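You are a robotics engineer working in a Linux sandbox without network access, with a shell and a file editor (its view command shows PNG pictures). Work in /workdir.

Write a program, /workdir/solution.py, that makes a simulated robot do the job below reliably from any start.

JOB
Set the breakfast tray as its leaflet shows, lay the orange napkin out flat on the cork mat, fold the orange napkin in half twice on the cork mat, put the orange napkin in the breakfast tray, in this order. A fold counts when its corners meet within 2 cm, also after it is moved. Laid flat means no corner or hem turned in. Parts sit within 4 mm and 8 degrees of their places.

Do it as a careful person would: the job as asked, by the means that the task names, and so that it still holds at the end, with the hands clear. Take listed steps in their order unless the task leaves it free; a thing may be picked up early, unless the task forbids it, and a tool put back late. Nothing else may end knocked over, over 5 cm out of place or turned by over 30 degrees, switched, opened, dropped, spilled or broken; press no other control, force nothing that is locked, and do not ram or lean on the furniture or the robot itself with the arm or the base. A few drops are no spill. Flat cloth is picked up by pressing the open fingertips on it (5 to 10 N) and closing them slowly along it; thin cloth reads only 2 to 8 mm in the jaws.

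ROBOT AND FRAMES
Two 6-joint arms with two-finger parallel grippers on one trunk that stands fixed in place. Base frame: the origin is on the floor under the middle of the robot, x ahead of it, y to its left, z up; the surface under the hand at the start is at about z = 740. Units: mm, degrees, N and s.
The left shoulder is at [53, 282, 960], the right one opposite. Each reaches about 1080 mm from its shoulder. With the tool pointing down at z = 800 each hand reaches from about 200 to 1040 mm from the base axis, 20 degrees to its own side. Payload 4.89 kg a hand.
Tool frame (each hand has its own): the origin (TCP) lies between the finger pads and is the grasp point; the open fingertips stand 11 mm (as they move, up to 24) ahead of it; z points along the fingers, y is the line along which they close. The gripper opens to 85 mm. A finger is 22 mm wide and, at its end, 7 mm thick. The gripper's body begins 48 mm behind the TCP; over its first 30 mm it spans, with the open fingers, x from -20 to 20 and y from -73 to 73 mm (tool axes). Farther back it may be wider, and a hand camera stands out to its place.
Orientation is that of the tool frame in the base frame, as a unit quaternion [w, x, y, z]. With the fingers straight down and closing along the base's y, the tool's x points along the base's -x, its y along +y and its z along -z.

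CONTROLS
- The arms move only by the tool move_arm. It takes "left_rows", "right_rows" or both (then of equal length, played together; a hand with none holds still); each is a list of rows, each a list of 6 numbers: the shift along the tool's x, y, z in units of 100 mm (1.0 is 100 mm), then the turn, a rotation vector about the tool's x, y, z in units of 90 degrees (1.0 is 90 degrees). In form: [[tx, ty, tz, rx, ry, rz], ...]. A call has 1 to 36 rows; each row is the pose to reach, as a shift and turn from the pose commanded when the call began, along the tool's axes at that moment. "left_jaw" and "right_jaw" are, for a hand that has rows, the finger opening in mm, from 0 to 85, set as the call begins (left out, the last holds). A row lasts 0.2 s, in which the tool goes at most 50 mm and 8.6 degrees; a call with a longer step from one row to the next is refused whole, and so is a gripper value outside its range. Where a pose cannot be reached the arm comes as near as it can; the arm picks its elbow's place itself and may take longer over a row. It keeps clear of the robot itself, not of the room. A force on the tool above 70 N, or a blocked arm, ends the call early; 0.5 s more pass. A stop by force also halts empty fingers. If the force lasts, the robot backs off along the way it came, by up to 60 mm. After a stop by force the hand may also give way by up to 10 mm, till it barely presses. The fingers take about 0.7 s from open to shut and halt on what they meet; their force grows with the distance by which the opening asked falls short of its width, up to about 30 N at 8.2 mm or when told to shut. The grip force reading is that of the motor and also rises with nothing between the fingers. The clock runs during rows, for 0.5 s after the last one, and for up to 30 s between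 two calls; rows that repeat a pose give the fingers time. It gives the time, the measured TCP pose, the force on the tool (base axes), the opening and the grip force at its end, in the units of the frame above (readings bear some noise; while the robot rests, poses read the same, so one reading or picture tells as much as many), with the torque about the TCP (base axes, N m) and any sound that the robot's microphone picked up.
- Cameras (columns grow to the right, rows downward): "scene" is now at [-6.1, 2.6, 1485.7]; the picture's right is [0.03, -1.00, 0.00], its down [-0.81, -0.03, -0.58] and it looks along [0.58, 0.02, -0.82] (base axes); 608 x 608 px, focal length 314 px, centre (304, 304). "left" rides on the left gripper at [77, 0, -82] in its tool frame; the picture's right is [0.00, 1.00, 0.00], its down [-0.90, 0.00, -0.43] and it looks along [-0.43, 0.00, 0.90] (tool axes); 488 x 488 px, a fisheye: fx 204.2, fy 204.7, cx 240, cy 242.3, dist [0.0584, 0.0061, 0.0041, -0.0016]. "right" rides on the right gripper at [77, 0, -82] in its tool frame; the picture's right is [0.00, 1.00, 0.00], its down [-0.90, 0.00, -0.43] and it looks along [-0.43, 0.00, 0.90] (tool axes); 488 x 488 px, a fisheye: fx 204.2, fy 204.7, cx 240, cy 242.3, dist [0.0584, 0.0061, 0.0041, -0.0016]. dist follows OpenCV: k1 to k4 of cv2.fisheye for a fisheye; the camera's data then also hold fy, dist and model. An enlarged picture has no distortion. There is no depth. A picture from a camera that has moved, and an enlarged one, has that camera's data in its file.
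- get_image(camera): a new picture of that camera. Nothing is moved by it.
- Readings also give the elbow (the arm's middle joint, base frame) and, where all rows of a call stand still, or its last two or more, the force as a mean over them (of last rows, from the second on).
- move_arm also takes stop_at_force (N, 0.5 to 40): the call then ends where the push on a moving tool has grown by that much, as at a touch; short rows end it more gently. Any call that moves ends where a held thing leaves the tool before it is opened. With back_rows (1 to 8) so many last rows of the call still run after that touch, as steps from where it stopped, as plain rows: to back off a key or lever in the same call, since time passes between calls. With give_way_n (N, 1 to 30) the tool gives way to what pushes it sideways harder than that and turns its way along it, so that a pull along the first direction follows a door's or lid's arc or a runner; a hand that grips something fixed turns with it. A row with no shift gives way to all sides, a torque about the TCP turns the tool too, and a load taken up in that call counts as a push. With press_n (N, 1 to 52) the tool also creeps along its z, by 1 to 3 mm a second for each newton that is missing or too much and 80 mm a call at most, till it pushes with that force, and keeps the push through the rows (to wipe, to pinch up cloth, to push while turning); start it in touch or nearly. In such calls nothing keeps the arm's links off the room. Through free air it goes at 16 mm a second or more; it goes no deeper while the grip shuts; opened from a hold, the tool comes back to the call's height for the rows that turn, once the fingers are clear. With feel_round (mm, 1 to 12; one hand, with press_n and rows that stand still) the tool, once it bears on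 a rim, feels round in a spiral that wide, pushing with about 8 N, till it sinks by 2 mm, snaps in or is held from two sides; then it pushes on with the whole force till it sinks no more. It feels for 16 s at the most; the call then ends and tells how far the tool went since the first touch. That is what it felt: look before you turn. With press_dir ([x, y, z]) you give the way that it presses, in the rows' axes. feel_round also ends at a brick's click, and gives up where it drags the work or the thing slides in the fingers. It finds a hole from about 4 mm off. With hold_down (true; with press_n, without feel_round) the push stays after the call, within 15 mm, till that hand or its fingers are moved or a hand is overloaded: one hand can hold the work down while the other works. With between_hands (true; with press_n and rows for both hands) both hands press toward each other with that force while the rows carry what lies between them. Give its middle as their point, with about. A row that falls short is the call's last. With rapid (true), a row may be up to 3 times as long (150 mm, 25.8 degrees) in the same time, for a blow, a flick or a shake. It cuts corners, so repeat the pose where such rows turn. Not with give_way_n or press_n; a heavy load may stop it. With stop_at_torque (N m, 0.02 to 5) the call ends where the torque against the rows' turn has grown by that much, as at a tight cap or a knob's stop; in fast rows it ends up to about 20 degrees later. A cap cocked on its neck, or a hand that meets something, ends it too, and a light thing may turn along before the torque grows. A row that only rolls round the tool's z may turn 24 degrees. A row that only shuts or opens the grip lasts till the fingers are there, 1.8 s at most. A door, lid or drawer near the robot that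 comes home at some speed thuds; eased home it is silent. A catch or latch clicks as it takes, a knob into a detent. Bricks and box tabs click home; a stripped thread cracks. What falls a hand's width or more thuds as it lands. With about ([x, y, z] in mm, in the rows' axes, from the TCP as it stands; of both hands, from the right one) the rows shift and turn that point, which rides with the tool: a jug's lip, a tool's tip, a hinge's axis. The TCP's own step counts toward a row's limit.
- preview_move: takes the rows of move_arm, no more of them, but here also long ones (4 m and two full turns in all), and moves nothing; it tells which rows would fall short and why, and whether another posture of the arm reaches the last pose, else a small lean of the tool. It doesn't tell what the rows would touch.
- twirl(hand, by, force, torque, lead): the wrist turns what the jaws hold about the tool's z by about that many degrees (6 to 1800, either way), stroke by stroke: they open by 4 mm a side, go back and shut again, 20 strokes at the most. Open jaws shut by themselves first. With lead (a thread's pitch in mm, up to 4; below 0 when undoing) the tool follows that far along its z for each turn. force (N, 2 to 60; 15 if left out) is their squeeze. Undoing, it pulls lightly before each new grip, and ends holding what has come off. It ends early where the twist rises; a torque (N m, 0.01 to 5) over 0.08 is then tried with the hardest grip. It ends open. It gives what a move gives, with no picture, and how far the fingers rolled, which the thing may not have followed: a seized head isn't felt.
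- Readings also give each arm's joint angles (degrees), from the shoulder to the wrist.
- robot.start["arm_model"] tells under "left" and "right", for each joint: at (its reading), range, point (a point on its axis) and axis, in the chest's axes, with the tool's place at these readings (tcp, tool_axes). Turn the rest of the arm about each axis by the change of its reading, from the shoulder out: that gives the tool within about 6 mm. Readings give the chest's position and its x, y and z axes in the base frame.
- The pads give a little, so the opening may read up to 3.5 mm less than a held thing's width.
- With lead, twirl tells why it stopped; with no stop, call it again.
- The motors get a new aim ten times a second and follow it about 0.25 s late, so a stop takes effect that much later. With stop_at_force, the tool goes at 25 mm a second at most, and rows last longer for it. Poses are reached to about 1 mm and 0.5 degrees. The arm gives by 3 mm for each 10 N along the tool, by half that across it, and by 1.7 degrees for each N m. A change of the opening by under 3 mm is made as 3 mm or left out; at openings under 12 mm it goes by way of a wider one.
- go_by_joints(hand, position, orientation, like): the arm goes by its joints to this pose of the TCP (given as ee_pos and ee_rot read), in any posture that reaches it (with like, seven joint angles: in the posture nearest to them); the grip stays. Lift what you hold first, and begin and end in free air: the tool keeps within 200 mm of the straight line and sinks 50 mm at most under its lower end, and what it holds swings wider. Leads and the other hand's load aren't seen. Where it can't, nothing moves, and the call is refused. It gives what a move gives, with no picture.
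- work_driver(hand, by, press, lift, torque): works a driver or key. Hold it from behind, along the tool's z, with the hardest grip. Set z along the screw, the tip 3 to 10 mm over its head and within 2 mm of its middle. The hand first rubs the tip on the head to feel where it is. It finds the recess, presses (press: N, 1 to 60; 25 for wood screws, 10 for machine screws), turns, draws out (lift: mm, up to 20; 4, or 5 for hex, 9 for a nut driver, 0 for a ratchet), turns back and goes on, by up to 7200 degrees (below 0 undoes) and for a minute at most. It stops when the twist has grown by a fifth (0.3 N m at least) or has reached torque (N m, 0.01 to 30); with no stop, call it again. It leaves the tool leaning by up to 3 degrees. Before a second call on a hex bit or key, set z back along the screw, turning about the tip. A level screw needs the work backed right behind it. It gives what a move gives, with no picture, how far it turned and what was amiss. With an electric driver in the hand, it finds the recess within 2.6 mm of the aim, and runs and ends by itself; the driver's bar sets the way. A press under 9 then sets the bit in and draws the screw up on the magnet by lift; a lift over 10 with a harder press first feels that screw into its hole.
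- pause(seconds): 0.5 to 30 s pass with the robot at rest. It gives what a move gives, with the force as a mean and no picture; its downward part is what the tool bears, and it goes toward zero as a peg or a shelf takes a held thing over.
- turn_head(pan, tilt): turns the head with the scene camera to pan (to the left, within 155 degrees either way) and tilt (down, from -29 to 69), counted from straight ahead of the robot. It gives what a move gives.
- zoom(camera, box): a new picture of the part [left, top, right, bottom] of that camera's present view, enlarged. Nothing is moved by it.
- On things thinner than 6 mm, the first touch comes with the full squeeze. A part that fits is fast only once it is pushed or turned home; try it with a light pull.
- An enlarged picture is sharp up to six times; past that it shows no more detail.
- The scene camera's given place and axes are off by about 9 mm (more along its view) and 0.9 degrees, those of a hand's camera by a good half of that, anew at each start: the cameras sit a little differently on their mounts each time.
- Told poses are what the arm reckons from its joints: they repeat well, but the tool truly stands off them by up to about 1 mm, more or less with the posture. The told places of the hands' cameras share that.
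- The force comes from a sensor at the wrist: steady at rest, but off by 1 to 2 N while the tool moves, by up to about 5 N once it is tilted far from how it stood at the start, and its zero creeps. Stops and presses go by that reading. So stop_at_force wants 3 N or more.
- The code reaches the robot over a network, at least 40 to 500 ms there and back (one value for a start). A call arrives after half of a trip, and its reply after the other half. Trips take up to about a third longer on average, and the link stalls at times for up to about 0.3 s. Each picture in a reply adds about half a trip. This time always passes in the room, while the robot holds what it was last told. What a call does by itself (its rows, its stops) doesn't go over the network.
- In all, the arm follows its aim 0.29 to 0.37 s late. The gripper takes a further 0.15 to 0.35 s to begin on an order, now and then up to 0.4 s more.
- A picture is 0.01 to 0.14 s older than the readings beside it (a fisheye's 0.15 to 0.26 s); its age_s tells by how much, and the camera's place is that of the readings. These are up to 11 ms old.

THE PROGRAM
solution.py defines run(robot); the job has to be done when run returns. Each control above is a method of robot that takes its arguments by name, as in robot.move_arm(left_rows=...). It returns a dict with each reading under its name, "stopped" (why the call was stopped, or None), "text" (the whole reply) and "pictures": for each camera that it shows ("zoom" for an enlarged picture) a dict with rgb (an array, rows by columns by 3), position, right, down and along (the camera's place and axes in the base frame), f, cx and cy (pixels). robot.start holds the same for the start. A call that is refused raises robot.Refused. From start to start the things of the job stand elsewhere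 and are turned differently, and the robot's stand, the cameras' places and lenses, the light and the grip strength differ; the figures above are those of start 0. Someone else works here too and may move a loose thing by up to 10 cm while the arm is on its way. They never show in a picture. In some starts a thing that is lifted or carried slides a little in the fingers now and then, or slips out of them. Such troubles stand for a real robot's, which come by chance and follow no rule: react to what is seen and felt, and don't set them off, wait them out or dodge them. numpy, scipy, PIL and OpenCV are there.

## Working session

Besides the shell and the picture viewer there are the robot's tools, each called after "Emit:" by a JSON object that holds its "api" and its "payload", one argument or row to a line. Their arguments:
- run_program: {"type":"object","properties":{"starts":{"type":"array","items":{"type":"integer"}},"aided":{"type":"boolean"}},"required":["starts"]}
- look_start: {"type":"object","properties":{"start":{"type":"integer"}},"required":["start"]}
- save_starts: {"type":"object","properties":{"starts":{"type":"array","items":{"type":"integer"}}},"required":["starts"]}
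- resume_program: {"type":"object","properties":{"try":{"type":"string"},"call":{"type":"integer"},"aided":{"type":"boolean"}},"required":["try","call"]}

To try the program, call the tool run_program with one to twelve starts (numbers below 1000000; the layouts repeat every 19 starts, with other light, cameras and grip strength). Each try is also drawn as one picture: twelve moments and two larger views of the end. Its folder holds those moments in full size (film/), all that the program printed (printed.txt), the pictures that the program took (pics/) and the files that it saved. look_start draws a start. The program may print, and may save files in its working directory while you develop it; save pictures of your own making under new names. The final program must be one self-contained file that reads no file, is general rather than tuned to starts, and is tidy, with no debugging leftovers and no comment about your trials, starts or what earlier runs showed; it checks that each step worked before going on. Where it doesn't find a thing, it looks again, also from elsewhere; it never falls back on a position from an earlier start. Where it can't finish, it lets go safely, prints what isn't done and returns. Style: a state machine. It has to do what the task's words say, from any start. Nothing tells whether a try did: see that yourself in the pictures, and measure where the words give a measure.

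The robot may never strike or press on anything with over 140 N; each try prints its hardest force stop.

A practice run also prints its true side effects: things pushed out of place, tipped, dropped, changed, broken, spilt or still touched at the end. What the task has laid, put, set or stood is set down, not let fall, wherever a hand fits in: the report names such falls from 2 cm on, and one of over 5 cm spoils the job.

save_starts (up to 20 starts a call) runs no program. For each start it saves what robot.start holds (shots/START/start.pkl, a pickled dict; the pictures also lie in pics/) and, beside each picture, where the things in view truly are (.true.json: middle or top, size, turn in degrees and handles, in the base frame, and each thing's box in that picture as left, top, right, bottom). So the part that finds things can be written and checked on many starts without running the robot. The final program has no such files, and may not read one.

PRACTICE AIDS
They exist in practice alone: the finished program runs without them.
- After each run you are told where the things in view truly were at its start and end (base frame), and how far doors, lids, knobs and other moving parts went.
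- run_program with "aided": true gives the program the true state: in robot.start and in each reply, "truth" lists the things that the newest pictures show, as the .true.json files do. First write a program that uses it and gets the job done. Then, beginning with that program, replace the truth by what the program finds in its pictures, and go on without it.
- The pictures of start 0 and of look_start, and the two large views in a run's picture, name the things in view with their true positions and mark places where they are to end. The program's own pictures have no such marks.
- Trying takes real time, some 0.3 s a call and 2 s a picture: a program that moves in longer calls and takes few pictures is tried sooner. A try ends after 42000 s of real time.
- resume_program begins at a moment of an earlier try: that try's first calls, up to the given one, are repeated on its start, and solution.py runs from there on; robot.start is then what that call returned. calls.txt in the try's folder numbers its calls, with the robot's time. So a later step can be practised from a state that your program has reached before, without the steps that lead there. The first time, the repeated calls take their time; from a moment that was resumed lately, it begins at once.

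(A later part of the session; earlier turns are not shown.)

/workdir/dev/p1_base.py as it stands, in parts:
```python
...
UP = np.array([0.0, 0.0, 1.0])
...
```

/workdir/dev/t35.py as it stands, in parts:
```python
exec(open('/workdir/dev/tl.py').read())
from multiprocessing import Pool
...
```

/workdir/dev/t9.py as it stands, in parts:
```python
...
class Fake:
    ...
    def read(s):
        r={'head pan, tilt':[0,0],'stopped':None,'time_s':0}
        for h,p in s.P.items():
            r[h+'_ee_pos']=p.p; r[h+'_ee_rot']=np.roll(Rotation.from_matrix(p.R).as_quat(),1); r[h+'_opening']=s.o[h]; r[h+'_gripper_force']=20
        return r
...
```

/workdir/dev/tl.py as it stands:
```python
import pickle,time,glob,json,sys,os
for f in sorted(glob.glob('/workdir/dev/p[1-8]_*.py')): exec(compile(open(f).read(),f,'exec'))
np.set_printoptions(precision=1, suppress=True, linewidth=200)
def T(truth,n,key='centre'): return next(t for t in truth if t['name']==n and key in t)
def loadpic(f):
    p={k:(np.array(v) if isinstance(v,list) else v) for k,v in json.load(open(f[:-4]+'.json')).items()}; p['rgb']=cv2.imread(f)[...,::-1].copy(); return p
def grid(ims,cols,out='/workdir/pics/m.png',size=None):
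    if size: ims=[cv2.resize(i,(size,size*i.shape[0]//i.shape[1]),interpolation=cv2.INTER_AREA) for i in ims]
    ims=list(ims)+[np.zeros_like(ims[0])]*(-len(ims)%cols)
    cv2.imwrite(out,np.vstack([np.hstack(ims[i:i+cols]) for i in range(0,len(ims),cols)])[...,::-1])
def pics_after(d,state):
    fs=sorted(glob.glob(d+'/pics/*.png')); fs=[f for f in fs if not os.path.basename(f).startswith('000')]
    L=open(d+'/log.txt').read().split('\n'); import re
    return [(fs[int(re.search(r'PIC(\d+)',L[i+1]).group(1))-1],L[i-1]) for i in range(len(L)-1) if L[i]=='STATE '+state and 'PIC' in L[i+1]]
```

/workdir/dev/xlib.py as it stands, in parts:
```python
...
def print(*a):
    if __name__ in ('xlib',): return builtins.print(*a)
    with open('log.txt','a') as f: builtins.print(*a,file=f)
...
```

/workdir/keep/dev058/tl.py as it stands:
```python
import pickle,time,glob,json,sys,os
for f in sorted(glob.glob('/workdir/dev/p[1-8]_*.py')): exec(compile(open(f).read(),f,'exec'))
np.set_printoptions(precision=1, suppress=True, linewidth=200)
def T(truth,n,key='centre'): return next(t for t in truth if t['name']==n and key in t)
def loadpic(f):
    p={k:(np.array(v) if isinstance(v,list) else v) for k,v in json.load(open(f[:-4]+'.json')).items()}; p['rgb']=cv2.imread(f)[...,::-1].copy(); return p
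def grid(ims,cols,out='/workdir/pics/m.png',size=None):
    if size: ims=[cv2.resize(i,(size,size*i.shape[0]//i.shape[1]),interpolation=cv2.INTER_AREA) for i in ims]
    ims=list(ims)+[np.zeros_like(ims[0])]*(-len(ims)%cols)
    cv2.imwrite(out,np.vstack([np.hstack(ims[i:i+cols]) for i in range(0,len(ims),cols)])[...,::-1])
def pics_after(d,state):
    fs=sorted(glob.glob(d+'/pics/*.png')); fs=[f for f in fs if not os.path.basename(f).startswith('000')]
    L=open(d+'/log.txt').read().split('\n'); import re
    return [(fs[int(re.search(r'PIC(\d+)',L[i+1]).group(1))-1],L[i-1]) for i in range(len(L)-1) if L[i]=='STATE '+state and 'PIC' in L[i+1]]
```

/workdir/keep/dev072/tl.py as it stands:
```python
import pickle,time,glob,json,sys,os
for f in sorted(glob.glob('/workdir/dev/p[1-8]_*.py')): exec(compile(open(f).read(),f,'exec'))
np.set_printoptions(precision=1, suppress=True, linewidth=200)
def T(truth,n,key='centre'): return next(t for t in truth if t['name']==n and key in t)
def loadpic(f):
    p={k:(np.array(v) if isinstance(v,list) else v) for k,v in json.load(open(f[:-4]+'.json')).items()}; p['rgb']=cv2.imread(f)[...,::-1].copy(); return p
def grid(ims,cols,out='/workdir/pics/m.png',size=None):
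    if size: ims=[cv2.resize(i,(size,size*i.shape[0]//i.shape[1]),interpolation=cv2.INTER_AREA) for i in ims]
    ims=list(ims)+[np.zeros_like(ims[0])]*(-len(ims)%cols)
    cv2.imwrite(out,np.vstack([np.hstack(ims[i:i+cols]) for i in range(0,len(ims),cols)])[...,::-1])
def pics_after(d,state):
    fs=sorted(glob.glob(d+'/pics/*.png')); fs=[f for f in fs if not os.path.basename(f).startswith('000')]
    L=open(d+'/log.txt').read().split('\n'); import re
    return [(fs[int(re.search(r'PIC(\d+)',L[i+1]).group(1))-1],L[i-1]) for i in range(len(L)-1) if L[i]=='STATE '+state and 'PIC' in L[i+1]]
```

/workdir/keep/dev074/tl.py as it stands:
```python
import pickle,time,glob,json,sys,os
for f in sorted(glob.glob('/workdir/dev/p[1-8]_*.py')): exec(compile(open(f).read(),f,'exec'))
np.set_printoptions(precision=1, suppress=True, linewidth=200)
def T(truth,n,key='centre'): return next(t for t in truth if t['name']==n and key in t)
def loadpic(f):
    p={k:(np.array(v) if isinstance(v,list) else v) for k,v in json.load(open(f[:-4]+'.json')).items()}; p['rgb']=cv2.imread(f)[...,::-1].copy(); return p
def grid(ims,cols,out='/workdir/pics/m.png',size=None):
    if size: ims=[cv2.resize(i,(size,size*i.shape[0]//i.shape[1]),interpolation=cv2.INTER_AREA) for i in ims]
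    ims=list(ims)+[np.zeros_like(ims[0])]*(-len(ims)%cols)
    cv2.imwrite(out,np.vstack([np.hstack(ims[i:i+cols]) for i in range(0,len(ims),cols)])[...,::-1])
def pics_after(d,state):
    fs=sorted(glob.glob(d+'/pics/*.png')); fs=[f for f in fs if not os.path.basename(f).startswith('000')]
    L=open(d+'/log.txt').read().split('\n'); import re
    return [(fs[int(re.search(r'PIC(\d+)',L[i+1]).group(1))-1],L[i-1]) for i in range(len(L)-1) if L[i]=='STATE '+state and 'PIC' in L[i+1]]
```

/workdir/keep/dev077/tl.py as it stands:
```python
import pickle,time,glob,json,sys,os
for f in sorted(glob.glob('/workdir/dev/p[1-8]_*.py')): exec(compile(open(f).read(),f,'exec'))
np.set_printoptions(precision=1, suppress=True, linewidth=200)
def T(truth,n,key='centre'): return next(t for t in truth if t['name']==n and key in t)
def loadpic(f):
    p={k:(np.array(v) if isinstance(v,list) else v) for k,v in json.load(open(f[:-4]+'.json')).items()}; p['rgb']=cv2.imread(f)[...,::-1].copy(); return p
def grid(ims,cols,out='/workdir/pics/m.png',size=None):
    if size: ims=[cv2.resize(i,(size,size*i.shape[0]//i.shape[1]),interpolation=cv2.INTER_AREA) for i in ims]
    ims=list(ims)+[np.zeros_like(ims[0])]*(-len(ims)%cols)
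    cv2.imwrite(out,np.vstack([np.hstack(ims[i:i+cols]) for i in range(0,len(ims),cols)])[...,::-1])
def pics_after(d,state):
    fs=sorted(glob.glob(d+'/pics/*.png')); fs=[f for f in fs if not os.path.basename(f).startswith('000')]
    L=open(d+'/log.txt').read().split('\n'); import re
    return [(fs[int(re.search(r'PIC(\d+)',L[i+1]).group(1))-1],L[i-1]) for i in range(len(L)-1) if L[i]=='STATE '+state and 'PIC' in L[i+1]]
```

Emit:
{"api": "run_program", "payload": {
  "starts": [219,238,257,276,295,223,220,211,218,209,224,212],
  "aided": true
}}

```text
start 219: the program ran to its end; ended at 1789 s after 777 calls; force stops 0; side effects: none; picture: runs/078_start219/film.png
truly, at the start (base frame, mm): egg cup middle [304.0, -320.0, 763.0], turned -86.0 degrees; boiled egg middle [357.0, -513.0, 767.0], turned -100.0 degrees; salt pot middle [276.0, -90.0, 768.0], turned -67.0 degrees; pepper pot middle [273.0, -212.0, 768.0], turned 132.0 degrees; little jam jar middle [332.0, -235.0, 762.0], turned -95.0 degrees; orange napkin middle [419.0, 458.0, 762.0], its own corners [[398.0, 476.0, 741.0], [432.0, 374.0, 743.0], [368.0, 499.0, 754.0], [419.0, 560.0, 741.0]], 17% lying open; cork mat top [463.0, 125.0, 743.0], turned -90.0 degrees; breakfast tray top [488.0, -220.0, 746.0], turned -90.0 degrees; breakfast tray middle [488.0, -260.0, 752.0], turned -90.0 degrees; breakfast tray leaflet middle [796.0, -89.0, 873.0], turned -82.0 degrees; egg ring middle [306.0, -402.0, 746.0], turned -90.0 degrees
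truly, at the end (base frame, mm): egg cup middle [567.0, -381.0, 769.0], turned -82.0 degrees; boiled egg middle [568.0, -381.0, 797.0], turned -102.0 degrees; salt pot middle [455.0, -380.0, 774.0], turned -60.0 degrees; pepper pot middle [402.0, -381.0, 774.0], turned 102.0 degrees; little jam jar middle [510.0, -381.0, 768.0], turned -95.0 degrees; orange napkin middle [538.0, 135.0, 749.0], its own corners [[615.0, 199.0, 745.0], [604.0, 198.0, 756.0], [589.0, 196.0, 762.0], [591.0, 183.0, 758.0]], 25% lying open; cork mat top [463.0, 125.0, 743.0], turned -90.0 degrees; breakfast tray top [487.0, -221.0, 746.0], turned -90.0 degrees; rack post middle [553.0, 870.0, 872.0], turned -90.0 degrees; lemon square middle [488.0, -812.0, 762.0], turned -92.0 degrees; brownie middle [388.0, -812.0, 762.0], turned -87.0 degrees; egg ring middle [306.0, -402.0, 746.0], turned -90.0 degrees
steps 1 served 1

start 238: the program ran to its end; ended at 1839 s after 832 calls; force stops 5, the hardest at 94 N; side effects: none; picture: runs/078_start238/film.png
truly, at the start (base frame, mm): egg cup middle [304.0, -320.0, 763.0], turned -86.0 degrees; boiled egg middle [357.0, -513.0, 767.0], turned -100.0 degrees; salt pot middle [276.0, -90.0, 768.0], turned -67.0 degrees; pepper pot middle [273.0, -212.0, 768.0], turned 132.0 degrees; little jam jar middle [332.0, -235.0, 762.0], turned -95.0 degrees; orange napkin middle [419.0, 458.0, 762.0], its own corners [[398.0, 476.0, 741.0], [432.0, 374.0, 743.0], [368.0, 499.0, 754.0], [419.0, 560.0, 741.0]], 17% lying open; cork mat top [463.0, 125.0, 743.0], turned -90.0 degrees; breakfast tray top [488.0, -220.0, 746.0], turned -90.0 degrees; breakfast tray middle [488.0, -260.0, 752.0], turned -90.0 degrees; breakfast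 tray leaflet middle [796.0, -89.0, 873.0], turned -82.0 degrees; egg ring middle [306.0, -402.0, 746.0], turned -90.0 degrees
truly, at the end (base frame, mm): egg cup middle [568.0, -380.0, 769.0], turned -86.0 degrees; boiled egg middle [568.0, -380.0, 797.0], turned -103.0 degrees; salt pot middle [455.0, -380.0, 774.0], turned -66.0 degrees; pepper pot middle [403.0, -379.0, 774.0], turned 102.0 degrees; little jam jar middle [509.0, -380.0, 768.0], turned -96.0 degrees; orange napkin middle [465.0, 130.0, 745.0], its own corners [[319.0, 198.0, 745.0], [608.0, 194.0, 744.0], [609.0, 198.0, 749.0], [334.0, 203.0, 755.0]], 51% lying open; cork mat top [463.0, 125.0, 743.0], turned -90.0 degrees; breakfast tray top [487.0, -220.0, 746.0], turned -90.0 degrees; lemon square middle [488.0, -812.0, 762.0], turned -92.0 degrees; rack post middle [553.0, 870.0, 872.0], turned -90.0 degrees; brownie middle [388.0, -812.0, 762.0], turned -87.0 degrees; egg ring middle [306.0, -402.0, 746.0], turned -90.0 degrees
steps 1 served 0

start 257: the program ran to its end; ended at 1429 s after 664 calls; force stops 0; side effects: none; picture: runs/078_start257/film.png
truly, at the start (base frame, mm): egg cup middle [304.0, -320.0, 763.0], turned -86.0 degrees; boiled egg middle [357.0, -513.0, 767.0], turned -100.0 degrees; salt pot middle [276.0, -90.0, 768.0], turned -67.0 degrees; pepper pot middle [273.0, -212.0, 768.0], turned 132.0 degrees; little jam jar middle [332.0, -235.0, 762.0], turned -95.0 degrees; orange napkin middle [419.0, 458.0, 762.0], its own corners [[398.0, 476.0, 741.0], [432.0, 374.0, 743.0], [368.0, 499.0, 754.0], [419.0, 560.0, 741.0]], 17% lying open; cork mat top [463.0, 125.0, 743.0], turned -90.0 degrees; breakfast tray top [488.0, -220.0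, 746.0], turned -90.0 degrees; breakfast tray leaflet middle [796.0, -89.0, 873.0], turned -82.0 degrees; breakfast tray middle [488.0, -260.0, 752.0], turned -90.0 degrees
truly, at the end (base frame, mm): egg cup middle [568.0, -380.0, 769.0], turned -86.0 degrees; boiled egg middle [568.0, -380.0, 797.0], turned -101.0 degrees; salt pot middle [456.0, -378.0, 774.0], turned -66.0 degrees; pepper pot middle [403.0, -379.0, 774.0], turned 132.0 degrees; little jam jar middle [510.0, -380.0, 768.0], turned -96.0 degrees; orange napkin middle [585.0, 113.0, 748.0], its own corners [[421.0, 173.0, 751.0], [666.0, 182.0, 768.0], [559.0, 128.0, 744.0], [570.0, -40.0, 745.0]], 59% lying open; cork mat top [463.0, 125.0, 743.0], turned -90.0 degrees; breakfast tray top [487.0, -220.0, 746.0], turned -90.0 degrees; rack post middle [553.0, 870.0, 872.0], turned -90.0 degrees; lemon square middle [488.0, -812.0, 762.0], turned -92.0 degrees; brownie middle [388.0, -812.0, 762.0], turned -87.0 degrees; egg ring middle [306.0, -402.0, 746.0], turned -90.0 degrees
steps 1 served 1

start 276: the program ran to its end; ended at 1622 s after 681 calls; force stops 1, the hardest at 99 N; side effects: none; picture: runs/078_start276/film.png
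truly, at the start (base frame, mm): egg cup middle [304.0, -320.0, 763.0], turned -86.0 degrees; boiled egg middle [357.0, -513.0, 767.0], turned -100.0 degrees; salt pot middle [276.0, -90.0, 768.0], turned -67.0 degrees; pepper pot middle [273.0, -212.0, 768.0], turned 132.0 degrees; little jam jar middle [332.0, -235.0, 762.0], turned -95.0 degrees; orange napkin middle [418.0, 458.0, 762.0], its own corners [[398.0, 476.0, 741.0], [432.0, 374.0, 743.0], [368.0, 499.0, 754.0], [418.0, 560.0, 741.0]], 17% lying open; cork mat top [463.0, 125.0, 743.0], turned -90.0 degrees; breakfast tray top [488.0, -220.0, 746.0], turned -90.0 degrees; breakfast tray middle [488.0, -260.0, 752.0], turned -90.0 degrees; breakfast tray leaflet middle [796.0, -88.0, 873.0], turned -82.0 degrees; egg ring middle [306.0, -402.0, 746.0], turned -90.0 degrees
truly, at the end (base frame, mm): egg cup middle [569.0, -380.0, 769.0], turned -85.0 degrees; boiled egg middle [569.0, -380.0, 797.0], turned -100.0 degrees; salt pot middle [457.0, -379.0, 774.0], turned -67.0 degrees; pepper pot middle [404.0, -379.0, 774.0], turned 102.0 degrees; little jam jar middle [512.0, -379.0, 768.0], turned -95.0 degrees; orange napkin middle [578.0, 115.0, 748.0], its own corners [[616.0, 133.0, 755.0], [564.0, -58.0, 744.0], [398.0, 137.0, 744.0], [575.0, 259.0, 757.0]], 70% lying open; cork mat top [463.0, 125.0, 743.0], turned -90.0 degrees; breakfast tray top [488.0, -220.0, 746.0], turned -90.0 degrees; rack post middle [553.0, 870.0, 872.0], turned -90.0 degrees; lemon square middle [488.0, -812.0, 762.0], turned -92.0 degrees; brownie middle [388.0, -812.0, 762.0], turned -87.0 degrees; egg ring middle [306.0, -402.0, 746.0], turned -90.0 degrees; cooling board middle [438.0, -855.0, 745.0], turned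 -90.0 degrees
steps 1 served 0

start 295: the program ran to its end; ended at 1687 s after 796 calls; force stops 2, the hardest at 93 N; side effects: none; picture: runs/078_start295/film.png
truly, at the start (base frame, mm): egg cup middle [304.0, -320.0, 763.0], turned -86.0 degrees; boiled egg middle [357.0, -513.0, 767.0], turned -100.0 degrees; salt pot middle [276.0, -90.0, 768.0], turned -67.0 degrees; pepper pot middle [273.0, -212.0, 768.0], turned 132.0 degrees; little jam jar middle [332.0, -235.0, 762.0], turned -95.0 degrees; orange napkin middle [418.0, 458.0, 762.0], its own corners [[398.0, 476.0, 741.0], [432.0, 374.0, 743.0], [368.0, 499.0, 754.0], [418.0, 560.0, 741.0]], 17% lying open; cork mat top [463.0, 125.0, 743.0], turned -90.0 degrees; breakfast tray top [488.0, -220.0, 746.0], turned -90.0 degrees; breakfast tray middle [488.0, -260.0, 752.0], turned -90.0 degrees; breakfast tray leaflet middle [796.0, -88.0, 873.0], turned -82.0 degrees
truly, at the end (base frame, mm): egg cup middle [567.0, -380.0, 769.0], turned -87.0 degrees; boiled egg middle [567.0, -380.0, 797.0], turned -101.0 degrees; salt pot middle [454.0, -379.0, 774.0], turned -146.0 degrees; pepper pot middle [402.0, -379.0, 774.0], turned 132.0 degrees; little jam jar middle [509.0, -379.0, 768.0], turned -94.0 degrees; orange napkin middle [414.0, 285.0, 751.0], its own corners [[488.0, 171.0, 744.0], [422.0, 141.0, 744.0], [482.0, 295.0, 745.0], [409.0, 384.0, 741.0]], 39% lying open; cork mat top [463.0, 125.0, 743.0], turned -90.0 degrees; breakfast tray top [487.0, -220.0, 746.0], turned -90.0 degrees; rack post middle [553.0, 870.0, 872.0], turned -90.0 degrees; lemon square middle [488.0, -812.0, 762.0], turned -92.0 degrees; brownie middle [388.0, -812.0, 762.0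], turned -87.0 degrees; egg ring middle [306.0, -402.0, 746.0], turned -90.0 degrees
steps 1 served 1

start 223: the program ran to its end; ended at 1959 s after 914 calls; force stops 0; side effects: none; picture: runs/078_start223/film.png
truly, at the start (base frame, mm): egg cup middle [248.0, -669.0, 763.0], turned -108.0 degrees; boiled egg middle [295.0, -572.0, 767.0], turned 139.0 degrees; salt pot middle [380.0, -494.0, 768.0], turned -135.0 degrees; pepper pot middle [352.0, -542.0, 768.0], turned -121.0 degrees; little jam jar middle [320.0, -634.0, 762.0], turned -144.0 degrees; orange napkin middle [854.0, -250.0, 763.0], its own corners [[864.0, -211.0, 741.0], [785.0, -297.0, 743.0], [850.0, -216.0, 767.0], [958.0, -196.0, 741.0]], 20% lying open; cork mat top [663.0, -487.0, 743.0], turned -135.0 degrees; breakfast tray top [437.0, -748.0, 746.0], turned -135.0 degrees; egg ring middle [179.0, -748.0, 746.0], turned -135.0 degrees; breakfast tray middle [409.0, -776.0, 752.0], turned -135.0 degrees; lemon square middle [18.0, -1167.0, 762.0], turned -137.0 degrees
truly, at the end (base frame, mm): egg cup middle [380.0, -919.0, 769.0], turned -108.0 degrees; boiled egg middle [380.0, -919.0, 797.0], turned 119.0 degrees; salt pot middle [302.0, -839.0, 774.0], turned -105.0 degrees; pepper pot middle [264.0, -802.0, 774.0], turned -121.0 degrees; little jam jar middle [339.0, -878.0, 768.0], turned -145.0 degrees; orange napkin middle [412.0, -741.0, 749.0], its own corners [[423.0, -643.0, 749.0], [420.0, -640.0, 749.0], [421.0, -647.0, 747.0], [418.0, -648.0, 746.0]], 26% lying open; cork mat top [663.0, -487.0, 743.0], turned -135.0 degrees; breakfast tray top [436.0, -748.0, 746.0], turned -135.0 degrees; egg ring middle [179.0, -748.0, 746.0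], turned -135.0 degrees; breakfast tray middle [408.0, -777.0, 752.0], turned -135.0 degrees
steps 4 served 3

start 220: the program ran to its end; ended at 1702 s after 746 calls; force stops 0; side effects: none; picture: runs/078_start220/film.png
truly, at the start (base frame, mm): egg cup middle [749.0, -420.0, 763.0], turned -77.0 degrees; boiled egg middle [675.0, -278.0, 767.0], turned -47.0 degrees; salt pot middle [633.0, -57.0, 768.0], turned -101.0 degrees; pepper pot middle [627.0, -119.0, 768.0], turned -100.0 degrees; little jam jar middle [645.0, -186.0, 762.0], turned -13.0 degrees; orange napkin middle [843.0, 474.0, 759.0], its own corners [[812.0, 479.0, 743.0], [851.0, 384.0, 742.0], [792.0, 528.0, 764.0], [805.0, 546.0, 741.0]], 20% lying open; cork mat top [813.0, 175.0, 743.0], turned -90.0 degrees; breakfast tray top [838.0, -170.0, 746.0], turned -90.0 degrees; egg ring middle [656.0, -352.0, 746.0], turned -90.0 degrees; breakfast tray middle [838.0, -210.0, 752.0], turned -90.0 degrees
truly, at the end (base frame, mm): egg cup middle [917.0, -329.0, 769.0], turned -76.0 degrees; boiled egg middle [917.0, -329.0, 797.0], turned -46.0 degrees; salt pot middle [806.0, -329.0, 774.0], turned -131.0 degrees; pepper pot middle [753.0, -329.0, 774.0], turned -101.0 degrees; little jam jar middle [860.0, -328.0, 768.0], turned -2.0 degrees; orange napkin middle [820.0, -180.0, 749.0], its own corners [[756.0, -108.0, 753.0], [760.0, -105.0, 748.0], [759.0, -104.0, 749.0], [754.0, -102.0, 751.0]], 26% lying open; cork mat top [813.0, 175.0, 743.0], turned -90.0 degrees; breakfast tray top [837.0, -170.0, 746.0], turned -90.0 degrees
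steps 4 served 3

start 211: the program ran to its end; ended at 1733 s after 798 calls; force stops 0; side effects: none; picture: runs/078_start211/film.png
truly, at the start (base frame, mm): egg cup middle [447.0, -326.0, 763.0], turned 118.0 degrees; boiled egg middle [447.0, -642.0, 767.0], turned 97.0 degrees; salt pot middle [469.0, -488.0, 768.0], turned 155.0 degrees; pepper pot middle [407.0, -242.0, 768.0], turned 135.0 degrees; little jam jar middle [456.0, -409.0, 762.0], turned 104.0 degrees; orange napkin middle [592.0, 258.0, 761.0], its own corners [[566.0, 282.0, 741.0], [604.0, 178.0, 743.0], [542.0, 284.0, 741.0], [581.0, 364.0, 741.0]], 19% lying open; cork mat top [613.0, -25.0, 743.0], turned -90.0 degrees; breakfast tray top [638.0, -370.0, 746.0], turned -90.0 degrees; egg ring middle [456.0, -552.0, 746.0], turned -90.0 degrees; breakfast tray middle [638.0, -410.0, 752.0], turned -90.0 degrees
truly, at the end (base frame, mm): egg cup middle [718.0, -529.0, 769.0], turned 120.0 degrees; boiled egg middle [718.0, -529.0, 797.0], turned 97.0 degrees; salt pot middle [606.0, -528.0, 774.0], turned 150.0 degrees; pepper pot middle [553.0, -528.0, 774.0], turned 134.0 degrees; little jam jar middle [660.0, -529.0, 768.0], turned 102.0 degrees; orange napkin middle [596.0, -28.0, 745.0], its own corners [[739.0, 116.0, 755.0], [462.0, 103.0, 762.0], [444.0, -171.0, 747.0], [728.0, -165.0, 754.0]], 96% lying open; cork mat top [613.0, -25.0, 743.0], turned -90.0 degrees; breakfast tray top [637.0, -370.0, 746.0], turned -90.0 degrees; rack post middle [493.0, 720.0, 872.0], turned -90.0 degrees; rack post middle [563.0, 720.0, 872.0], turned -90.0 degrees; rack post middle [633.0, 720.0, 872.0], turned -90.0 degrees; egg ring middle [456.0, -552.0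, 746.0], turned -90.0 degrees; rack post middle [703.0, 720.0, 872.0], turned -90.0 degrees
steps 1 served 2

start 218: the program ran to its end; ended at 1595 s after 779 calls; force stops 0; side effects: none; picture: runs/078_start218/film.png
truly, at the start (base frame, mm): egg cup middle [645.0, -373.0, 763.0], turned -8.0 degrees; boiled egg middle [673.0, -515.0, 767.0], turned -106.0 degrees; salt pot middle [653.0, -188.0, 768.0], turned 72.0 degrees; pepper pot middle [759.0, -527.0, 768.0], turned 44.0 degrees; little jam jar middle [667.0, -300.0, 762.0], turned 73.0 degrees; orange napkin middle [785.0, 366.0, 763.0], its own corners [[781.0, 395.0, 741.0], [769.0, 280.0, 742.0], [754.0, 336.0, 786.0], [818.0, 465.0, 741.0]], 19% lying open; cork mat top [813.0, 75.0, 743.0], turned -90.0 degrees; breakfast tray top [838.0, -270.0, 746.0], turned -90.0 degrees; egg ring middle [656.0, -452.0, 746.0], turned -90.0 degrees; breakfast tray middle [838.0, -310.0, 752.0], turned -90.0 degrees
truly, at the end (base frame, mm): egg cup middle [918.0, -428.0, 769.0], turned -16.0 degrees; boiled egg middle [918.0, -428.0, 797.0], turned -106.0 degrees; salt pot middle [806.0, -429.0, 774.0], turned 71.0 degrees; pepper pot middle [753.0, -428.0, 774.0], turned 44.0 degrees; little jam jar middle [861.0, -430.0, 768.0], turned 74.0 degrees; orange napkin middle [838.0, -250.0, 749.0], its own corners [[809.0, -166.0, 758.0], [800.0, -151.0, 747.0], [800.0, -153.0, 748.0], [809.0, -165.0, 758.0]], 27% lying open; cork mat top [813.0, 75.0, 743.0], turned -90.0 degrees; breakfast tray top [838.0, -270.0, 746.0], turned -90.0 degrees; rack post middle [693.0, 820.0, 872.0], turned -90.0 degrees
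steps 4 served 3

start 209: the program ran to its end; ended at 1636 s after 780 calls; force stops 0; side effects: none; picture: runs/078_start209/film.png
truly, at the start (base frame, mm): egg cup middle [620.0, -327.0, 763.0], turned -99.0 degrees; boiled egg middle [646.0, -480.0, 767.0], turned 27.0 degrees; salt pot middle [620.0, -168.0, 768.0], turned 9.0 degrees; pepper pot middle [616.0, -104.0, 768.0], turned 99.0 degrees; little jam jar middle [578.0, -243.0, 762.0], turned 9.0 degrees; orange napkin middle [728.0, 420.0, 760.0], its own corners [[690.0, 433.0, 743.0], [741.0, 335.0, 743.0], [768.0, 535.0, 752.0], [696.0, 510.0, 740.0]], 22% lying open; cork mat top [763.0, 125.0, 743.0], turned -90.0 degrees; breakfast tray top [788.0, -220.0, 746.0], turned -90.0 degrees; egg ring middle [606.0, -402.0, 746.0], turned -90.0 degrees; breakfast tray middle [788.0, -260.0, 752.0], turned -90.0 degrees
truly, at the end (base frame, mm): egg cup middle [867.0, -379.0, 769.0], turned -99.0 degrees; boiled egg middle [867.0, -379.0, 797.0], turned 26.0 degrees; salt pot middle [755.0, -379.0, 774.0], turned 9.0 degrees; pepper pot middle [702.0, -378.0, 774.0], turned 99.0 degrees; little jam jar middle [810.0, -379.0, 768.0], turned 10.0 degrees; orange napkin middle [771.0, -232.0, 749.0], its own corners [[708.0, -158.0, 750.0], [712.0, -156.0, 748.0], [712.0, -154.0, 749.0], [707.0, -154.0, 749.0]], 26% lying open; cork mat top [763.0, 125.0, 743.0], turned -90.0 degrees; breakfast tray top [787.0, -220.0, 746.0], turned -90.0 degrees; rack post middle [643.0, 870.0, 872.0], turned -90.0 degrees; egg ring middle [606.0, -402.0, 746.0], turned -90.0 degrees
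steps 4 served 3

start 224: the program ran to its end; ended at 1506 s after 713 calls; force stops 0; side effects: none; picture: runs/078_start224/film.png
truly, at the start (base frame, mm): egg cup middle [500.0, -469.0, 763.0], turned -94.0 degrees; boiled egg middle [535.0, -650.0, 767.0], turned -106.0 degrees; salt pot middle [523.0, -261.0, 768.0], turned -31.0 degrees; pepper pot middle [501.0, -324.0, 768.0], turned 58.0 degrees; little jam jar middle [512.0, -405.0, 762.0], turned -91.0 degrees; orange napkin middle [691.0, 272.0, 760.0], its own corners [[650.0, 294.0, 742.0], [703.0, 197.0, 743.0], [687.0, 369.0, 761.0], [646.0, 351.0, 741.0]], 19% lying open; cork mat top [663.0, -25.0, 743.0], turned -90.0 degrees; breakfast tray top [688.0, -370.0, 746.0], turned -90.0 degrees; egg ring middle [506.0, -552.0, 746.0], turned -90.0 degrees; breakfast tray middle [688.0, -410.0, 752.0], turned -90.0 degrees
truly, at the end (base frame, mm): egg cup middle [768.0, -530.0, 769.0], turned -127.0 degrees; boiled egg middle [768.0, -530.0, 797.0], turned -106.0 degrees; salt pot middle [657.0, -529.0, 774.0], turned -19.0 degrees; pepper pot middle [603.0, -529.0, 774.0], turned 58.0 degrees; little jam jar middle [710.0, -530.0, 768.0], turned -91.0 degrees; orange napkin middle [668.0, -378.0, 749.0], its own corners [[608.0, -301.0, 748.0], [609.0, -301.0, 747.0], [604.0, -303.0, 756.0], [605.0, -303.0, 755.0]], 26% lying open; cork mat top [663.0, -25.0, 743.0], turned -90.0 degrees; breakfast tray top [688.0, -370.0, 746.0], turned -90.0 degrees; rack post middle [683.0, 720.0, 872.0], turned -90.0 degrees; egg ring middle [506.0, -552.0, 746.0], turned -90.0 degrees; rack post middle [753.0, 720.0, 872.0], turned -90.0 degrees
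steps 4 served 3

start 212: the program ran to its end; ended at 1434 s after 635 calls; force stops 0; side effects: none; picture: runs/078_start212/film.png
truly, at the start (base frame, mm): egg cup middle [571.0, -322.0, 763.0], turned 68.0 degrees; boiled egg middle [647.0, -475.0, 771.0], turned -109.0 degrees; salt pot middle [564.0, -122.0, 768.0], turned -96.0 degrees; pepper pot middle [552.0, -205.0, 768.0], turned -65.0 degrees; little jam jar middle [554.0, -532.0, 762.0], turned -89.0 degrees; orange napkin middle [789.0, 429.0, 760.0], its own corners [[772.0, 451.0, 741.0], [758.0, 347.0, 742.0], [908.0, 485.0, 741.0], [837.0, 514.0, 741.0]], 26% lying open; cork mat top [713.0, 125.0, 743.0], turned -90.0 degrees; breakfast tray top [738.0, -220.0, 746.0], turned -90.0 degrees; egg ring middle [647.0, -475.0, 746.0], turned -109.0 degrees; breakfast tray middle [738.0, -260.0, 752.0], turned -90.0 degrees
truly, at the end (base frame, mm): egg cup middle [820.0, -380.0, 769.0], turned 58.0 degrees; boiled egg middle [819.0, -380.0, 797.0], turned -105.0 degrees; salt pot middle [708.0, -380.0, 774.0], turned -96.0 degrees; pepper pot middle [654.0, -380.0, 774.0], turned -61.0 degrees; little jam jar middle [761.0, -380.0, 768.0], turned -88.0 degrees; orange napkin middle [715.0, -232.0, 750.0], its own corners [[652.0, -158.0, 753.0], [698.0, -186.0, 752.0], [649.0, -163.0, 752.0], [652.0, -159.0, 747.0]], 26% lying open; cork mat top [713.0, 125.0, 743.0], turned -90.0 degrees; breakfast tray top [738.0, -220.0, 746.0], turned -90.0 degrees; rack post middle [593.0, 870.0, 872.0], turned -90.0 degrees; egg ring middle [647.0, -474.0, 746.0], turned -108.0 degrees; rack post middle [663.0, 870.0, 872.0], turned -90.0 degrees
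steps 4 served 1
```

```bash
cd /workdir; python3 - <<'E'
import glob,re
ab={'pick_part':'p','carry_part':'c','seat_part':'s','check_part':'k','set_aside':'[ASIDE]','start_over':'[OVER]','search_parts':'f','inspect_napkin':'i','take_heap':'H','draw_out':'d','take_edge':'e','lay_across':'a','take_next_edge':'n','take_sides':'t','spread':'S','slide_back':'b','inspect_corners':'C','turn_over':'[TO]','turn_round':'[TR]','fold_once':' F1','check_strip':'','scoop_end':'sc','sweep_end':'sw','fold_twice':'F2','press_top_corner':'P','serve':'V','regroup':'r','sides_missed':'[miss]','lay_out':'[LAY]','stand_up':'[UP]'}
for d in sorted(glob.glob('runs/078_*')):
    o=''
    for l in open(d+'/log.txt'):
        if l.startswith('STATE'): o+=ab.get(l.split()[1],'')
        elif l.startswith('PEEK'): o+='(%s%s)'%(l.split()[3],' '+l.split()[4][1:3] if 'folded' in l and int(d[-3:])%19==10 else '')+(' |' if 'served' in l else '')
    print(d[-3:],o.replace('pcsk','.'))
E
grep -h -B2 "force" runs/078_start{238,276,295}/log.txt | grep -v stop_at_force | grep -B2 TEXT | cut -c1-230 | head -40
```

```text
209 f.pc[ASIDE]....iHdedeanaitSbiC[TR]SbiC F1scF2P(6)(6)V(14) |iHdeaitSbiC F1iedeanaitSbiC F1scF2P(7)(6)V(10) |iHdedeanaitSbiC F1scF2P(7)(6)V(6) |
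211 f...p[OVER]f..iHdedeaitSbiCiCiC[TR]SbiCiC F1scF2P(12)(12)V(7) |iHdededeanaitSbiC F1scF2P(16)(14)V(10) |iHdedeananananrdeananananrdeaitSbi
212 f.....iHdedeanananaitSrdeanrdeananrdededeanaitSbiCiC[TR]Sbi[TO]aitSbiCiCiC F1scF2P(53)(57)V(54) |
218 f.pc[ASIDE]....iHdedeanaitSbiCiC[TR]SbiCiC F1scF2P(12)(12)V(5) |iHdeanaiedeanaitSbiC F1scF2P(13)(13)V(13) |iHdeaitSbiCiC F1scF2P(13)(10)V(21) |
219 f...pc[ASIDE].pcs[ASIDE].iHdedeanaitSbiC F1swF2P(16 36)(17)V(11) |iHdeananananrdeanaitSbiCiC F1swF2iHdededeanaitSbiCiC F1swF2i
220 fp[OVER]f.pc[ASIDE]....iHdedeanaitSbiCiC[TR]SbiC F1scF2P(8)(9)V(10) |iHdeanaitSbiCiC F1scF2P(6)(6)V(6) |iHdedeanaitSbiC F1scF2P(10)(9)V(7) |
223 f.pc[ASIDE]....iHdedeanaitSbiC[TR]SbiCiC F1scF2P(34)(34)V(9) |iHdedeananaitSbiCiCiC F1scF2P(14)(14)V(8) |iHdedededeananrdedeanaitSbiCiCiC F1scF2P(18)(18)V(9) |
224 f...p[OVER]f..iHdedeaiitSbiC[TR]SbiC F1scF2P(17)(17)V(11) |iHdedededeaitSbiCiC F1scF2P(10)(10)V(4) |iHdedeaitSbiC F1scF2P(11)(10)V(10) |
238 f.....iHdededededeanaitSbiC F1swF2iHdeanaitSbiC F1swF2iHdeaitSbiCiCiC F1swF2iHdedeanaitSbiCiC[TR]SbiCiC[TO]aitSbiCiC F1swi
257 f.pc[ASIDE]....iHdededeaitSbiC F1swF2P(23 42)(17)V(19) |iHdededeananananrdeananananrdedeananananrdededeai
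276 f.....iHdededeananananrdedededededeaitSbi[TO]aitSbiCiC F1swiededeanaitSbi[TO]aitSbiC F1swF2iHdea
295 f...p[OVER]fpcs[ASIDE]..iHdedeanaitSbi[TO]ananaitSbiCiC F1swswF2P(13 42)(11)V(10) |iHdededeananananrdeaitSbi[TO]aitSbiCiC F1swF2iHded
  [130 191.8s r196] move_arm r_rows=1 | r [456.2, -380.3, 802.7] o32.5 g26.3 F[-0.1, 0.7, -0.7]
  [131 192.9s r197] move_arm r_rows=1 | r [456.0, -380.4, 801.5] o32.5 g26.5 F[-0.4, 0.8, -1.0]
     TEXT stopped in row 4 (right hand): the force on the tool changed by as much as was asked; the commanded pose now lies on the row's line, as far along as the tool got
--
  [157 231.5s r239] move_arm r_rows=1 | r [405.0, -380.3, 802.4] o32.0 g24.9 F[0.1, 0.5, -0.9]
  [158 232.5s r240] move_arm r_rows=1 | r [404.9, -380.3, 801.1] o32.0 g24.0 F[0.0, 0.3, -1.0]
     TEXT stopped in row 4 (right hand): the force on the tool changed by as much as was asked; the commanded pose now lies on the row's line, as far along as the tool got
--
  [243 462.1s r1011] move_arm l_rows=12 r_rows=12 | l [283.6, 164.1, 1020.4] o2.3 g27.7 F[-0.1, 0.4, -0.1] | r [401.8, -43.8, 1020.0] o2.9 g10.0 F[-0.2, 0.4, -0.4]
     nap [[312, 59, 852], [429, -48, 951], [356, -35, 874], [287, 125, 984]] 0.28 1016.0
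     TEXT stopped in row 13 (left hand): the force on the tool changed by as much as was asked; the commanded pose now lies on the row's line, as far along as the tool got
--
  [258 496.0s r1194] move_arm l_rows=12 r_rows=12 | l [365.5, 249.1, 1020.3] o2.3 g28.3 F[-0.8, 0.0, -0.1] | r [308.9, 35.5, 1021.1] o10.4 g23.9 F[0.1, 0.2, -0.6]
     nap [[289, 279, 817], [288, 12, 798], [296, 23, 953], [349, 217, 975]] 0.2 1016.0
     TEXT stopped in row 12 (left hand): the force on the tool changed by as much as was asked; the commanded pose now lies on the row's line, as far along as the tool got
--
  [277 542.2s r1350] move_arm l_rows=7 r_rows=7 | l [512.1, 257.6, 998.2] o2.1 g7.2 F[-0.3, -0.2, -0.3] | r [510.2, -8.6, 997.5] o2.1 g7.4 F[-0.7, 0.0, 0.0]
     nap [[497, 262, 919], [505, -14, 930], [526, -8, 752], [498, 269, 771]] 0.13 986.0
     TEXT stopped in row 9 (left hand): the force on the tool changed by as much as was asked; the commanded pose now lies on the row's line, as far along as the tool got
--
  [353 713.0s r1892] move_arm l_rows=11 r_rows=11 | l [362.1, 234.7, 1019.7] o2.1 g28.0 F[0.0, 0.1, -0.5] | r [312.5, 49.7, 1019.3] o2.3 g5.8 F[-0.5, -0.1, -0.4]
     nap [[362, 210, 880], [348, 253, 927], [309, 165, 770], [326, 36, 952]] 0.25 1015.0
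     TEXT stopped in row 15 (left hand): the force on the tool changed by as much as was asked; the commanded pose now lies on the row's line, as far along as the tool got
--
  [368 746.7s r2062] move_arm r_rows=10 l_rows=10 | l [284.3, 162.8, 1020.4] o2.1 g27.0 F[0.0, 0.2, -0.4] | r [403.1, -43.5, 1020.3] o2.3 g5.1 F[-0.2, 0.6, -0.5]
     nap [[387, -63, 777], [254, 169, 804], [273, 177, 943], [403, -60, 951]] 0.12 1009.0
     TEXT stopped in row 12 (left hand): the force on the tool changed by as much as was asked; the commanded pose now lies on the row's line, as far along as the tool got
--
  [387 797.4s r2235] move_arm r_rows=8 l_rows=8 | l [511.2, 256.8, 997.7] o2.3 g27.3 F[-0.2, 0.6, -0.6] | r [510.0, -8.8, 997.9] o2.3 g5.3 F[-0.6, 0.1, -0.3]
     nap [[501, -14, 931], [474, 255, 955], [529, 281, 771], [506, -7, 751]] 0.12 987.0
     TEXT stopped in row 6 (left hand): the force on the tool changed by as much as was asked; the commanded pose now lies on the row's line, as far along as the tool got
--
  [433 895.4s r2478] move_arm l_rows=4 | l [352.0, 132.5, 768.6] o2.3 g8.3 F[0.4, 0.4, 0.3]
     TEXT stops so far: 1, the hardest at 87 N
     TEXT stopped in row 1 (left hand): the force on the tool passed its limit at 87 N (the readings are from after the stop); the commanded pose is now the measured one
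--
     TEXT stops so far: 1, the hardest at 87 N
     nap [[361, 278, 877], [376, 311, 907], [334, 82, 797], [279, 46, 946]] 0.17 1016.0
     TEXT stops so far: 1, the hardest at 87 N
     TEXT stopped in row 13 (left hand): the force on the tool changed by as much as was asked; the commanded pose now lies on the row's line, as far along as the tool got
```

```bash
cd /workdir
cat > dev/t40.py <<'E'
exec(open('/workdir/dev/tl.py').read())
import re
ims=[]
for d in sorted(glob.glob('/workdir/runs/078_*')):
    fs=sorted(glob.glob(d+'/pics/*.png')); fs=[f for f in fs if not os.path.basename(f).startswith('000')]
    L=open(d+'/log.txt').read().split('\n')
    for i,l in enumerate(L):
        if l=='STATE set_aside':
            k=[int(m) for x in L[:i] for m in re.findall(r'PIC(\d+)',x)][-1]
            j=max(j for j in range(i) if L[j].startswith('STATE'))
            print(d[-3:],L[j],[x[:100] for x in L[j:i] if 'move_arm' in x][-1][20:])
            im=loadpic(fs[k-1])['rgb'].copy(); cv2.putText(im,d[-3:],(5,40),0,1.3,(255,255,0),2); ims.append(im)
grid(ims,4,size=260)
E
python3 dev/t40.py; ./st 078_start212 inspect_corners 2>/dev/null | head -0; python3 cu.py 078 | cut -c1-150 | head -70
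```

```text
209 STATE carry_part e_arm r_rows=6 | r [638.6, -389.2, 829.7] o40.8 g15.5 F[0.5, -0.6, -1.0]
218 STATE carry_part e_arm r_rows=4 | r [681.1, -456.9, 830.0] o39.6 g16.4 F[0.0, -0.4, -0.7]
219 STATE carry_part move_arm r_rows=5 | r [338.4, -138.2, 832.5] o32.3 g19.9 F[-0.4, 0.8, -0.9]
219 STATE seat_part move_arm r_rows=1 | r [402.3, -382.3, 810.2] o32.1 g18.5 F[-0.5, 0.6, -1.7]
220 STATE carry_part ove_arm r_rows=5 | r [674.9, -278.4, 825.9] o39.6 g14.1 F[-0.1, 0.2, -0.4]
223 STATE carry_part e_arm r_rows=9 | r [269.4, -684.4, 823.2] o39.6 g13.2 F[-0.5, 0.3, -0.5]
257 STATE carry_part e_arm r_rows=17 | r [334.7, -290.8, 830.4] o40.3 g21.1 F[-0.4, 0.0, -0.6]
295 STATE seat_part move_arm r_rows=1 | r [455.4, -380.6, 809.5] o32.0 g24.7 F[0.2, -0.1, -1.4]
078 209 3: 9/0  0: 0/0  1: 7/3  2: 0/2  op0.97 v12 [12, 11, 14, 7] ----
        2: 1/2  3: 1/0  0: 0/0  1: 6/0  op0.99 v7 [9, 6, 11, 7] ---- >6 >6 >14
        1: 9/0  0: 0/2  3: 3/0  2: 7/6  op0.95 v10 [11, 5, 11, 9] ----
        2: 1/2  3: 1/0  0: 0/0  1: 6/1  op0.99 v6 [10, 7, 11, 7] ---- >7 >6 >10
        1: 4/0  2: 0/2  3: 4/2  0: 2/0  op0.99 v11 [12, 9, 10, 6] ---- >7 >6 >6
078 211 0: 1/13 1:23/17 2: 9/4  3: 1/0  op0.96 v10 [12, 24, 13, 6] ----
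        0: 1/13 1:13/12 2: 9/4  3: 1/0  op0.96 v5 [13, 19, 11, 6] ----
        0: 1/13 1:12/12 2: 9/4  3: 1/0  op0.96 v4 [12, 17, 12, 7] ----
        1: 5/12 2: 0/3  3: 8/0  0: 4/13 op0.97 v9 [17, 11, 4, 18] ----
        1: 5/12 2: 0/3  3: 7/0  0: 4/12 op0.97 v10 [17, 11, 4, 17] ---- >12 >12 >7
        1: 8/0  0: 0/0  3: 9/0  2: 1/0  op0.97 v12 [14, 11, 7, 4] ---- >16 >14 >10
        3:12/10 0: 0/11 1:22/18 2: 0/3  op0.96 v7
078 212 2: 0/3  1:67/2  0:10/0  3: 0/0  op0.94 v26 [9, 34, 12, 6] -B--
        2: 2/4  1:65/4  0: 8/0  3: 1/0  op0.95 v30 [7, 38, 11, 6] ----
        1:51/12 0: 1/0  3: 5/0  2: 2/3  op0.95 v26
        2: 1/0  3: 2/2  0: 1/9  1:35/18 op0.99 v14 [8, 7, 12, 31] ---B
        2: 1/0  3: 2/2  0: 2/9  1:18/23 op0.99 v7 [7, 8, 11, 26] ----
        2: 0/0  3: 0/3  0: 0/8  1:16/22 op0.99 v4 [6, 6, 13, 27] ---- >53 >57 >54
078 218 0: 1/13 1: 1/1  2: 6/0  3: 3/0  op0.98 v8 [17, 10, 4, 5] ----
        0: 0/10 1: 0/1  2: 3/0  3: 6/0  op0.98 v7 [15, 9, 4, 5] ----
        3: 5/0  0: 0/12 1: 5/2  2: 2/0  op0.99 v13 [15, 14, 10, 3] ----
        3: 1/0  0: 0/12 1: 5/2  2: 1/0  op0.99 v10 [12, 13, 10, 4] ---- >12 >12 >5
        0: 1/0  3: 0/0  2: 0/3  1: 4/0  op0.98 v6 [8, 7, 9, 4] ---- >13 >13 >13
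        1: 1/0  2: 0/0  3:12/0  0: 7/4  op0.95 v18 [20, 5, 10, 6] ----
        1: 0/0  2: 0/0  3:12/0  0: 7/4  op0.95 v18 [21, 5, 9, 6] ---- >13 >10 >21
078 219 1: 2/0  2: 0/0  3: 4/0  0: 0/9  op0.99 v8 [7, 8, 5, 13] ---- >16 >17 >11
        0: 1/2  1: 3/11 2: 0/0  3: 9/0  op0.98 v9 [9, 17, 2, 5] ----
        0: 1/2  1: 1/10 2: 0/0  3: 9/0  op0.98 v9 [9, 15, 2, 6] ---- >182
        1:23/12 2: 0/0  3:12/0  0: 1/6  op0.97 v17 [26, 7, 8, 10] B---
        1:12/17 2: 0/0  3:13/0  0: 1/6  op0.97 v11 [24, 7, 8, 9] ---- >32
078 220 3: 1/0  0: 1/7  1: 1/0  2: 4/0  op0.98 v6 [7, 15, 4, 7] ----
        3: 0/0  0: 0/4  1: 4/0  2: 1/0  op0.99 v6 [6, 9, 4, 8] ----
        2: 1/0  3: 1/0  0: 3/3  1: 2/0  op1.0 v10 [7, 10, 8, 4] ---- >8 >9 >10
        2: 1/0  3: 1/0  0: 8/10 1: 0/0  op0.98 v6 [7, 6, 14, 6] ----
        2: 1/0  3: 1/0  0: 8/10 1: 0/0  op0.98 v6 [8, 5, 14, 6] ---- >6 >6 >6
        1: 0/0  2: 1/0  3: 1/1  0: 3/2  op0.98 v9 [6, 9, 4, 9] ---- >10 >9 >7
078 223 0: 0/0  3: 5/8  2: 1/0  1: 8/0  op0.98 v10 [7, 6, 4, 4] ----
        3: 4/8  2: 0/0  1: 6/0  0: 0/0  op0.97 v6 [15, 4, 3, 5] ----
        3: 2/6  2: 0/0  1: 6/0  0: 0/0  op0.98 v6 [14, 4, 3, 6] ---- >34 >34 >9
        3:18/17 0: 3/20 1: 2/6  2: 3/0  op0.97 v8 [27, 20, 9, 6] ----
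        3: 6/10 0: 2/6  1: 1/6  2: 0/0  op0.99 v4 [17, 8, 10, 5] ----
        3: 4/11 0: 2/6  1: 1/6  2: 1/0  op0.99 v4 [16, 8, 10, 5] ---- >14 >14 >8
        3:21/8  2: 0/14 1: 8/0  0: 4/0  op0.98 v11 [20, 14, 3, 8] B---
        3: 2/9  2: 2/14 1:10/0  0: 3/0  op0.98 v9 [11, 14, 3, 7] ----
        3: 2/9  2: 1/7  1:11/0  0: 2/0  op0.98 v9 [12, 10, 3, 8] ---- >18 >18 >9
078 224 2: 0/4  1: 1/0  0: 3/0  3: 4/0  op0.97 v10 [6, 10, 4, 7] ----
        1: 1/0  0: 0/0  3:10/0  2: 1/3  op0.98 v11 [7, 11, 5, 7] ---- >17 >17 >11
        3: 7/9  0: 1/14 1: 8/8  2: 1/0  op0.97 v9 [18, 17, 13, 3] ----
        3: 1/7  0: 0/8  1: 9/8  2: 0/0  op0.97 v5 [12, 10, 13, 3] ---- >10 >10 >4
        1: 1/0  0: 1/0  3: 6/0  2: 1/4  op0.97 v13 [3, 12, 4, 7] ---- >11 >10 >10
078 238 2: 0/1  3: 0/4  0: 8/0  1: 7/0  op0.98 v8 [9, 11, 6, 9] ---- >180
        3: 1/0  2: 0/0  1: 7/6  0: 3/0  op0.98 v9 [7, 9, 9, 5] ---- >42
        3: 4/12 0: 2/0  1:13/12 2: 3/0  op0.98 v10 [21, 9, 14, 3] ----
        3: 0/12 0: 2/0  1: 5/9  2: 2/0  op0.99 v6 [16, 9, 12, 3] ----
        3: 0/12 0: 2/0  1: 5/9  2: 2/0  op0.99 v6 [16, 9, 12, 2] ---- >171
        1:16/0  0: 2/3  3: 3/0  2: 5/3  op0.99 v15 [21, 16, 5, 8] B---
        1:14/0  0: 1/1  3: 2/0  2: 5/3  op1.0 v12 [18, 13, 5, 6] B---
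        0: 1/1  3: 0/0  2: 3/2  1:11/0  op0.98 v10 [9, 10, 5, 14] ---B
        0: 1/1  3: 0/0  2: 2/2  1:12/0  op0.98 v10 [8, 10, 5, 17] ---B
        1:12/8  2: 0/0  3: 7/6  0: 2/3  op0.99 v14 [18, 8, 10, 10] B---
        1: 1/7  2: 1/0  3: 7/6  0: 2/4  op0.99 v7 [11, 8, 9, 10] ----
078 257 0: 8/0  3: 1/0  2: 0/0  1:11/1  op0.97 v10 [9, 8, 4, 11] ---- >23 >17 >19
078 276 1: 4/0  0: 5/0  3:20/0  2: 1/0  op0.97 v16
        2: 1/4  3:14/12 0: 2/11 1:11/8  op0.98 v10 [7, 17, 13, 12] ----
        2: 1/4  3:10/4  0: 2/11 1: 7/8  op1.0 v11 [7, 16, 13, 12] ----
        3: 1/3  0:16/20 1:12/8  2: 0/1  op0.96 v15
        2: 0/0  1: 1/0  0: 1/0  3: 9/0  op0.99 v9 [8, 8, 6, 6] ---- >200
078 295 3: 0/0  0: 0/7  1:24/1  2:43/2  op0.92 v11
        3: 2/0  0: 1/10 1: 4/1  2: 1/4  op1.0 v8 [8, 15, 7, 9] ----
        3: 2/0  0: 1/9  1: 4/1  2: 1/4  op1.0 v8 [9, 13, 7, 10] ---- >13 >11 >10
```

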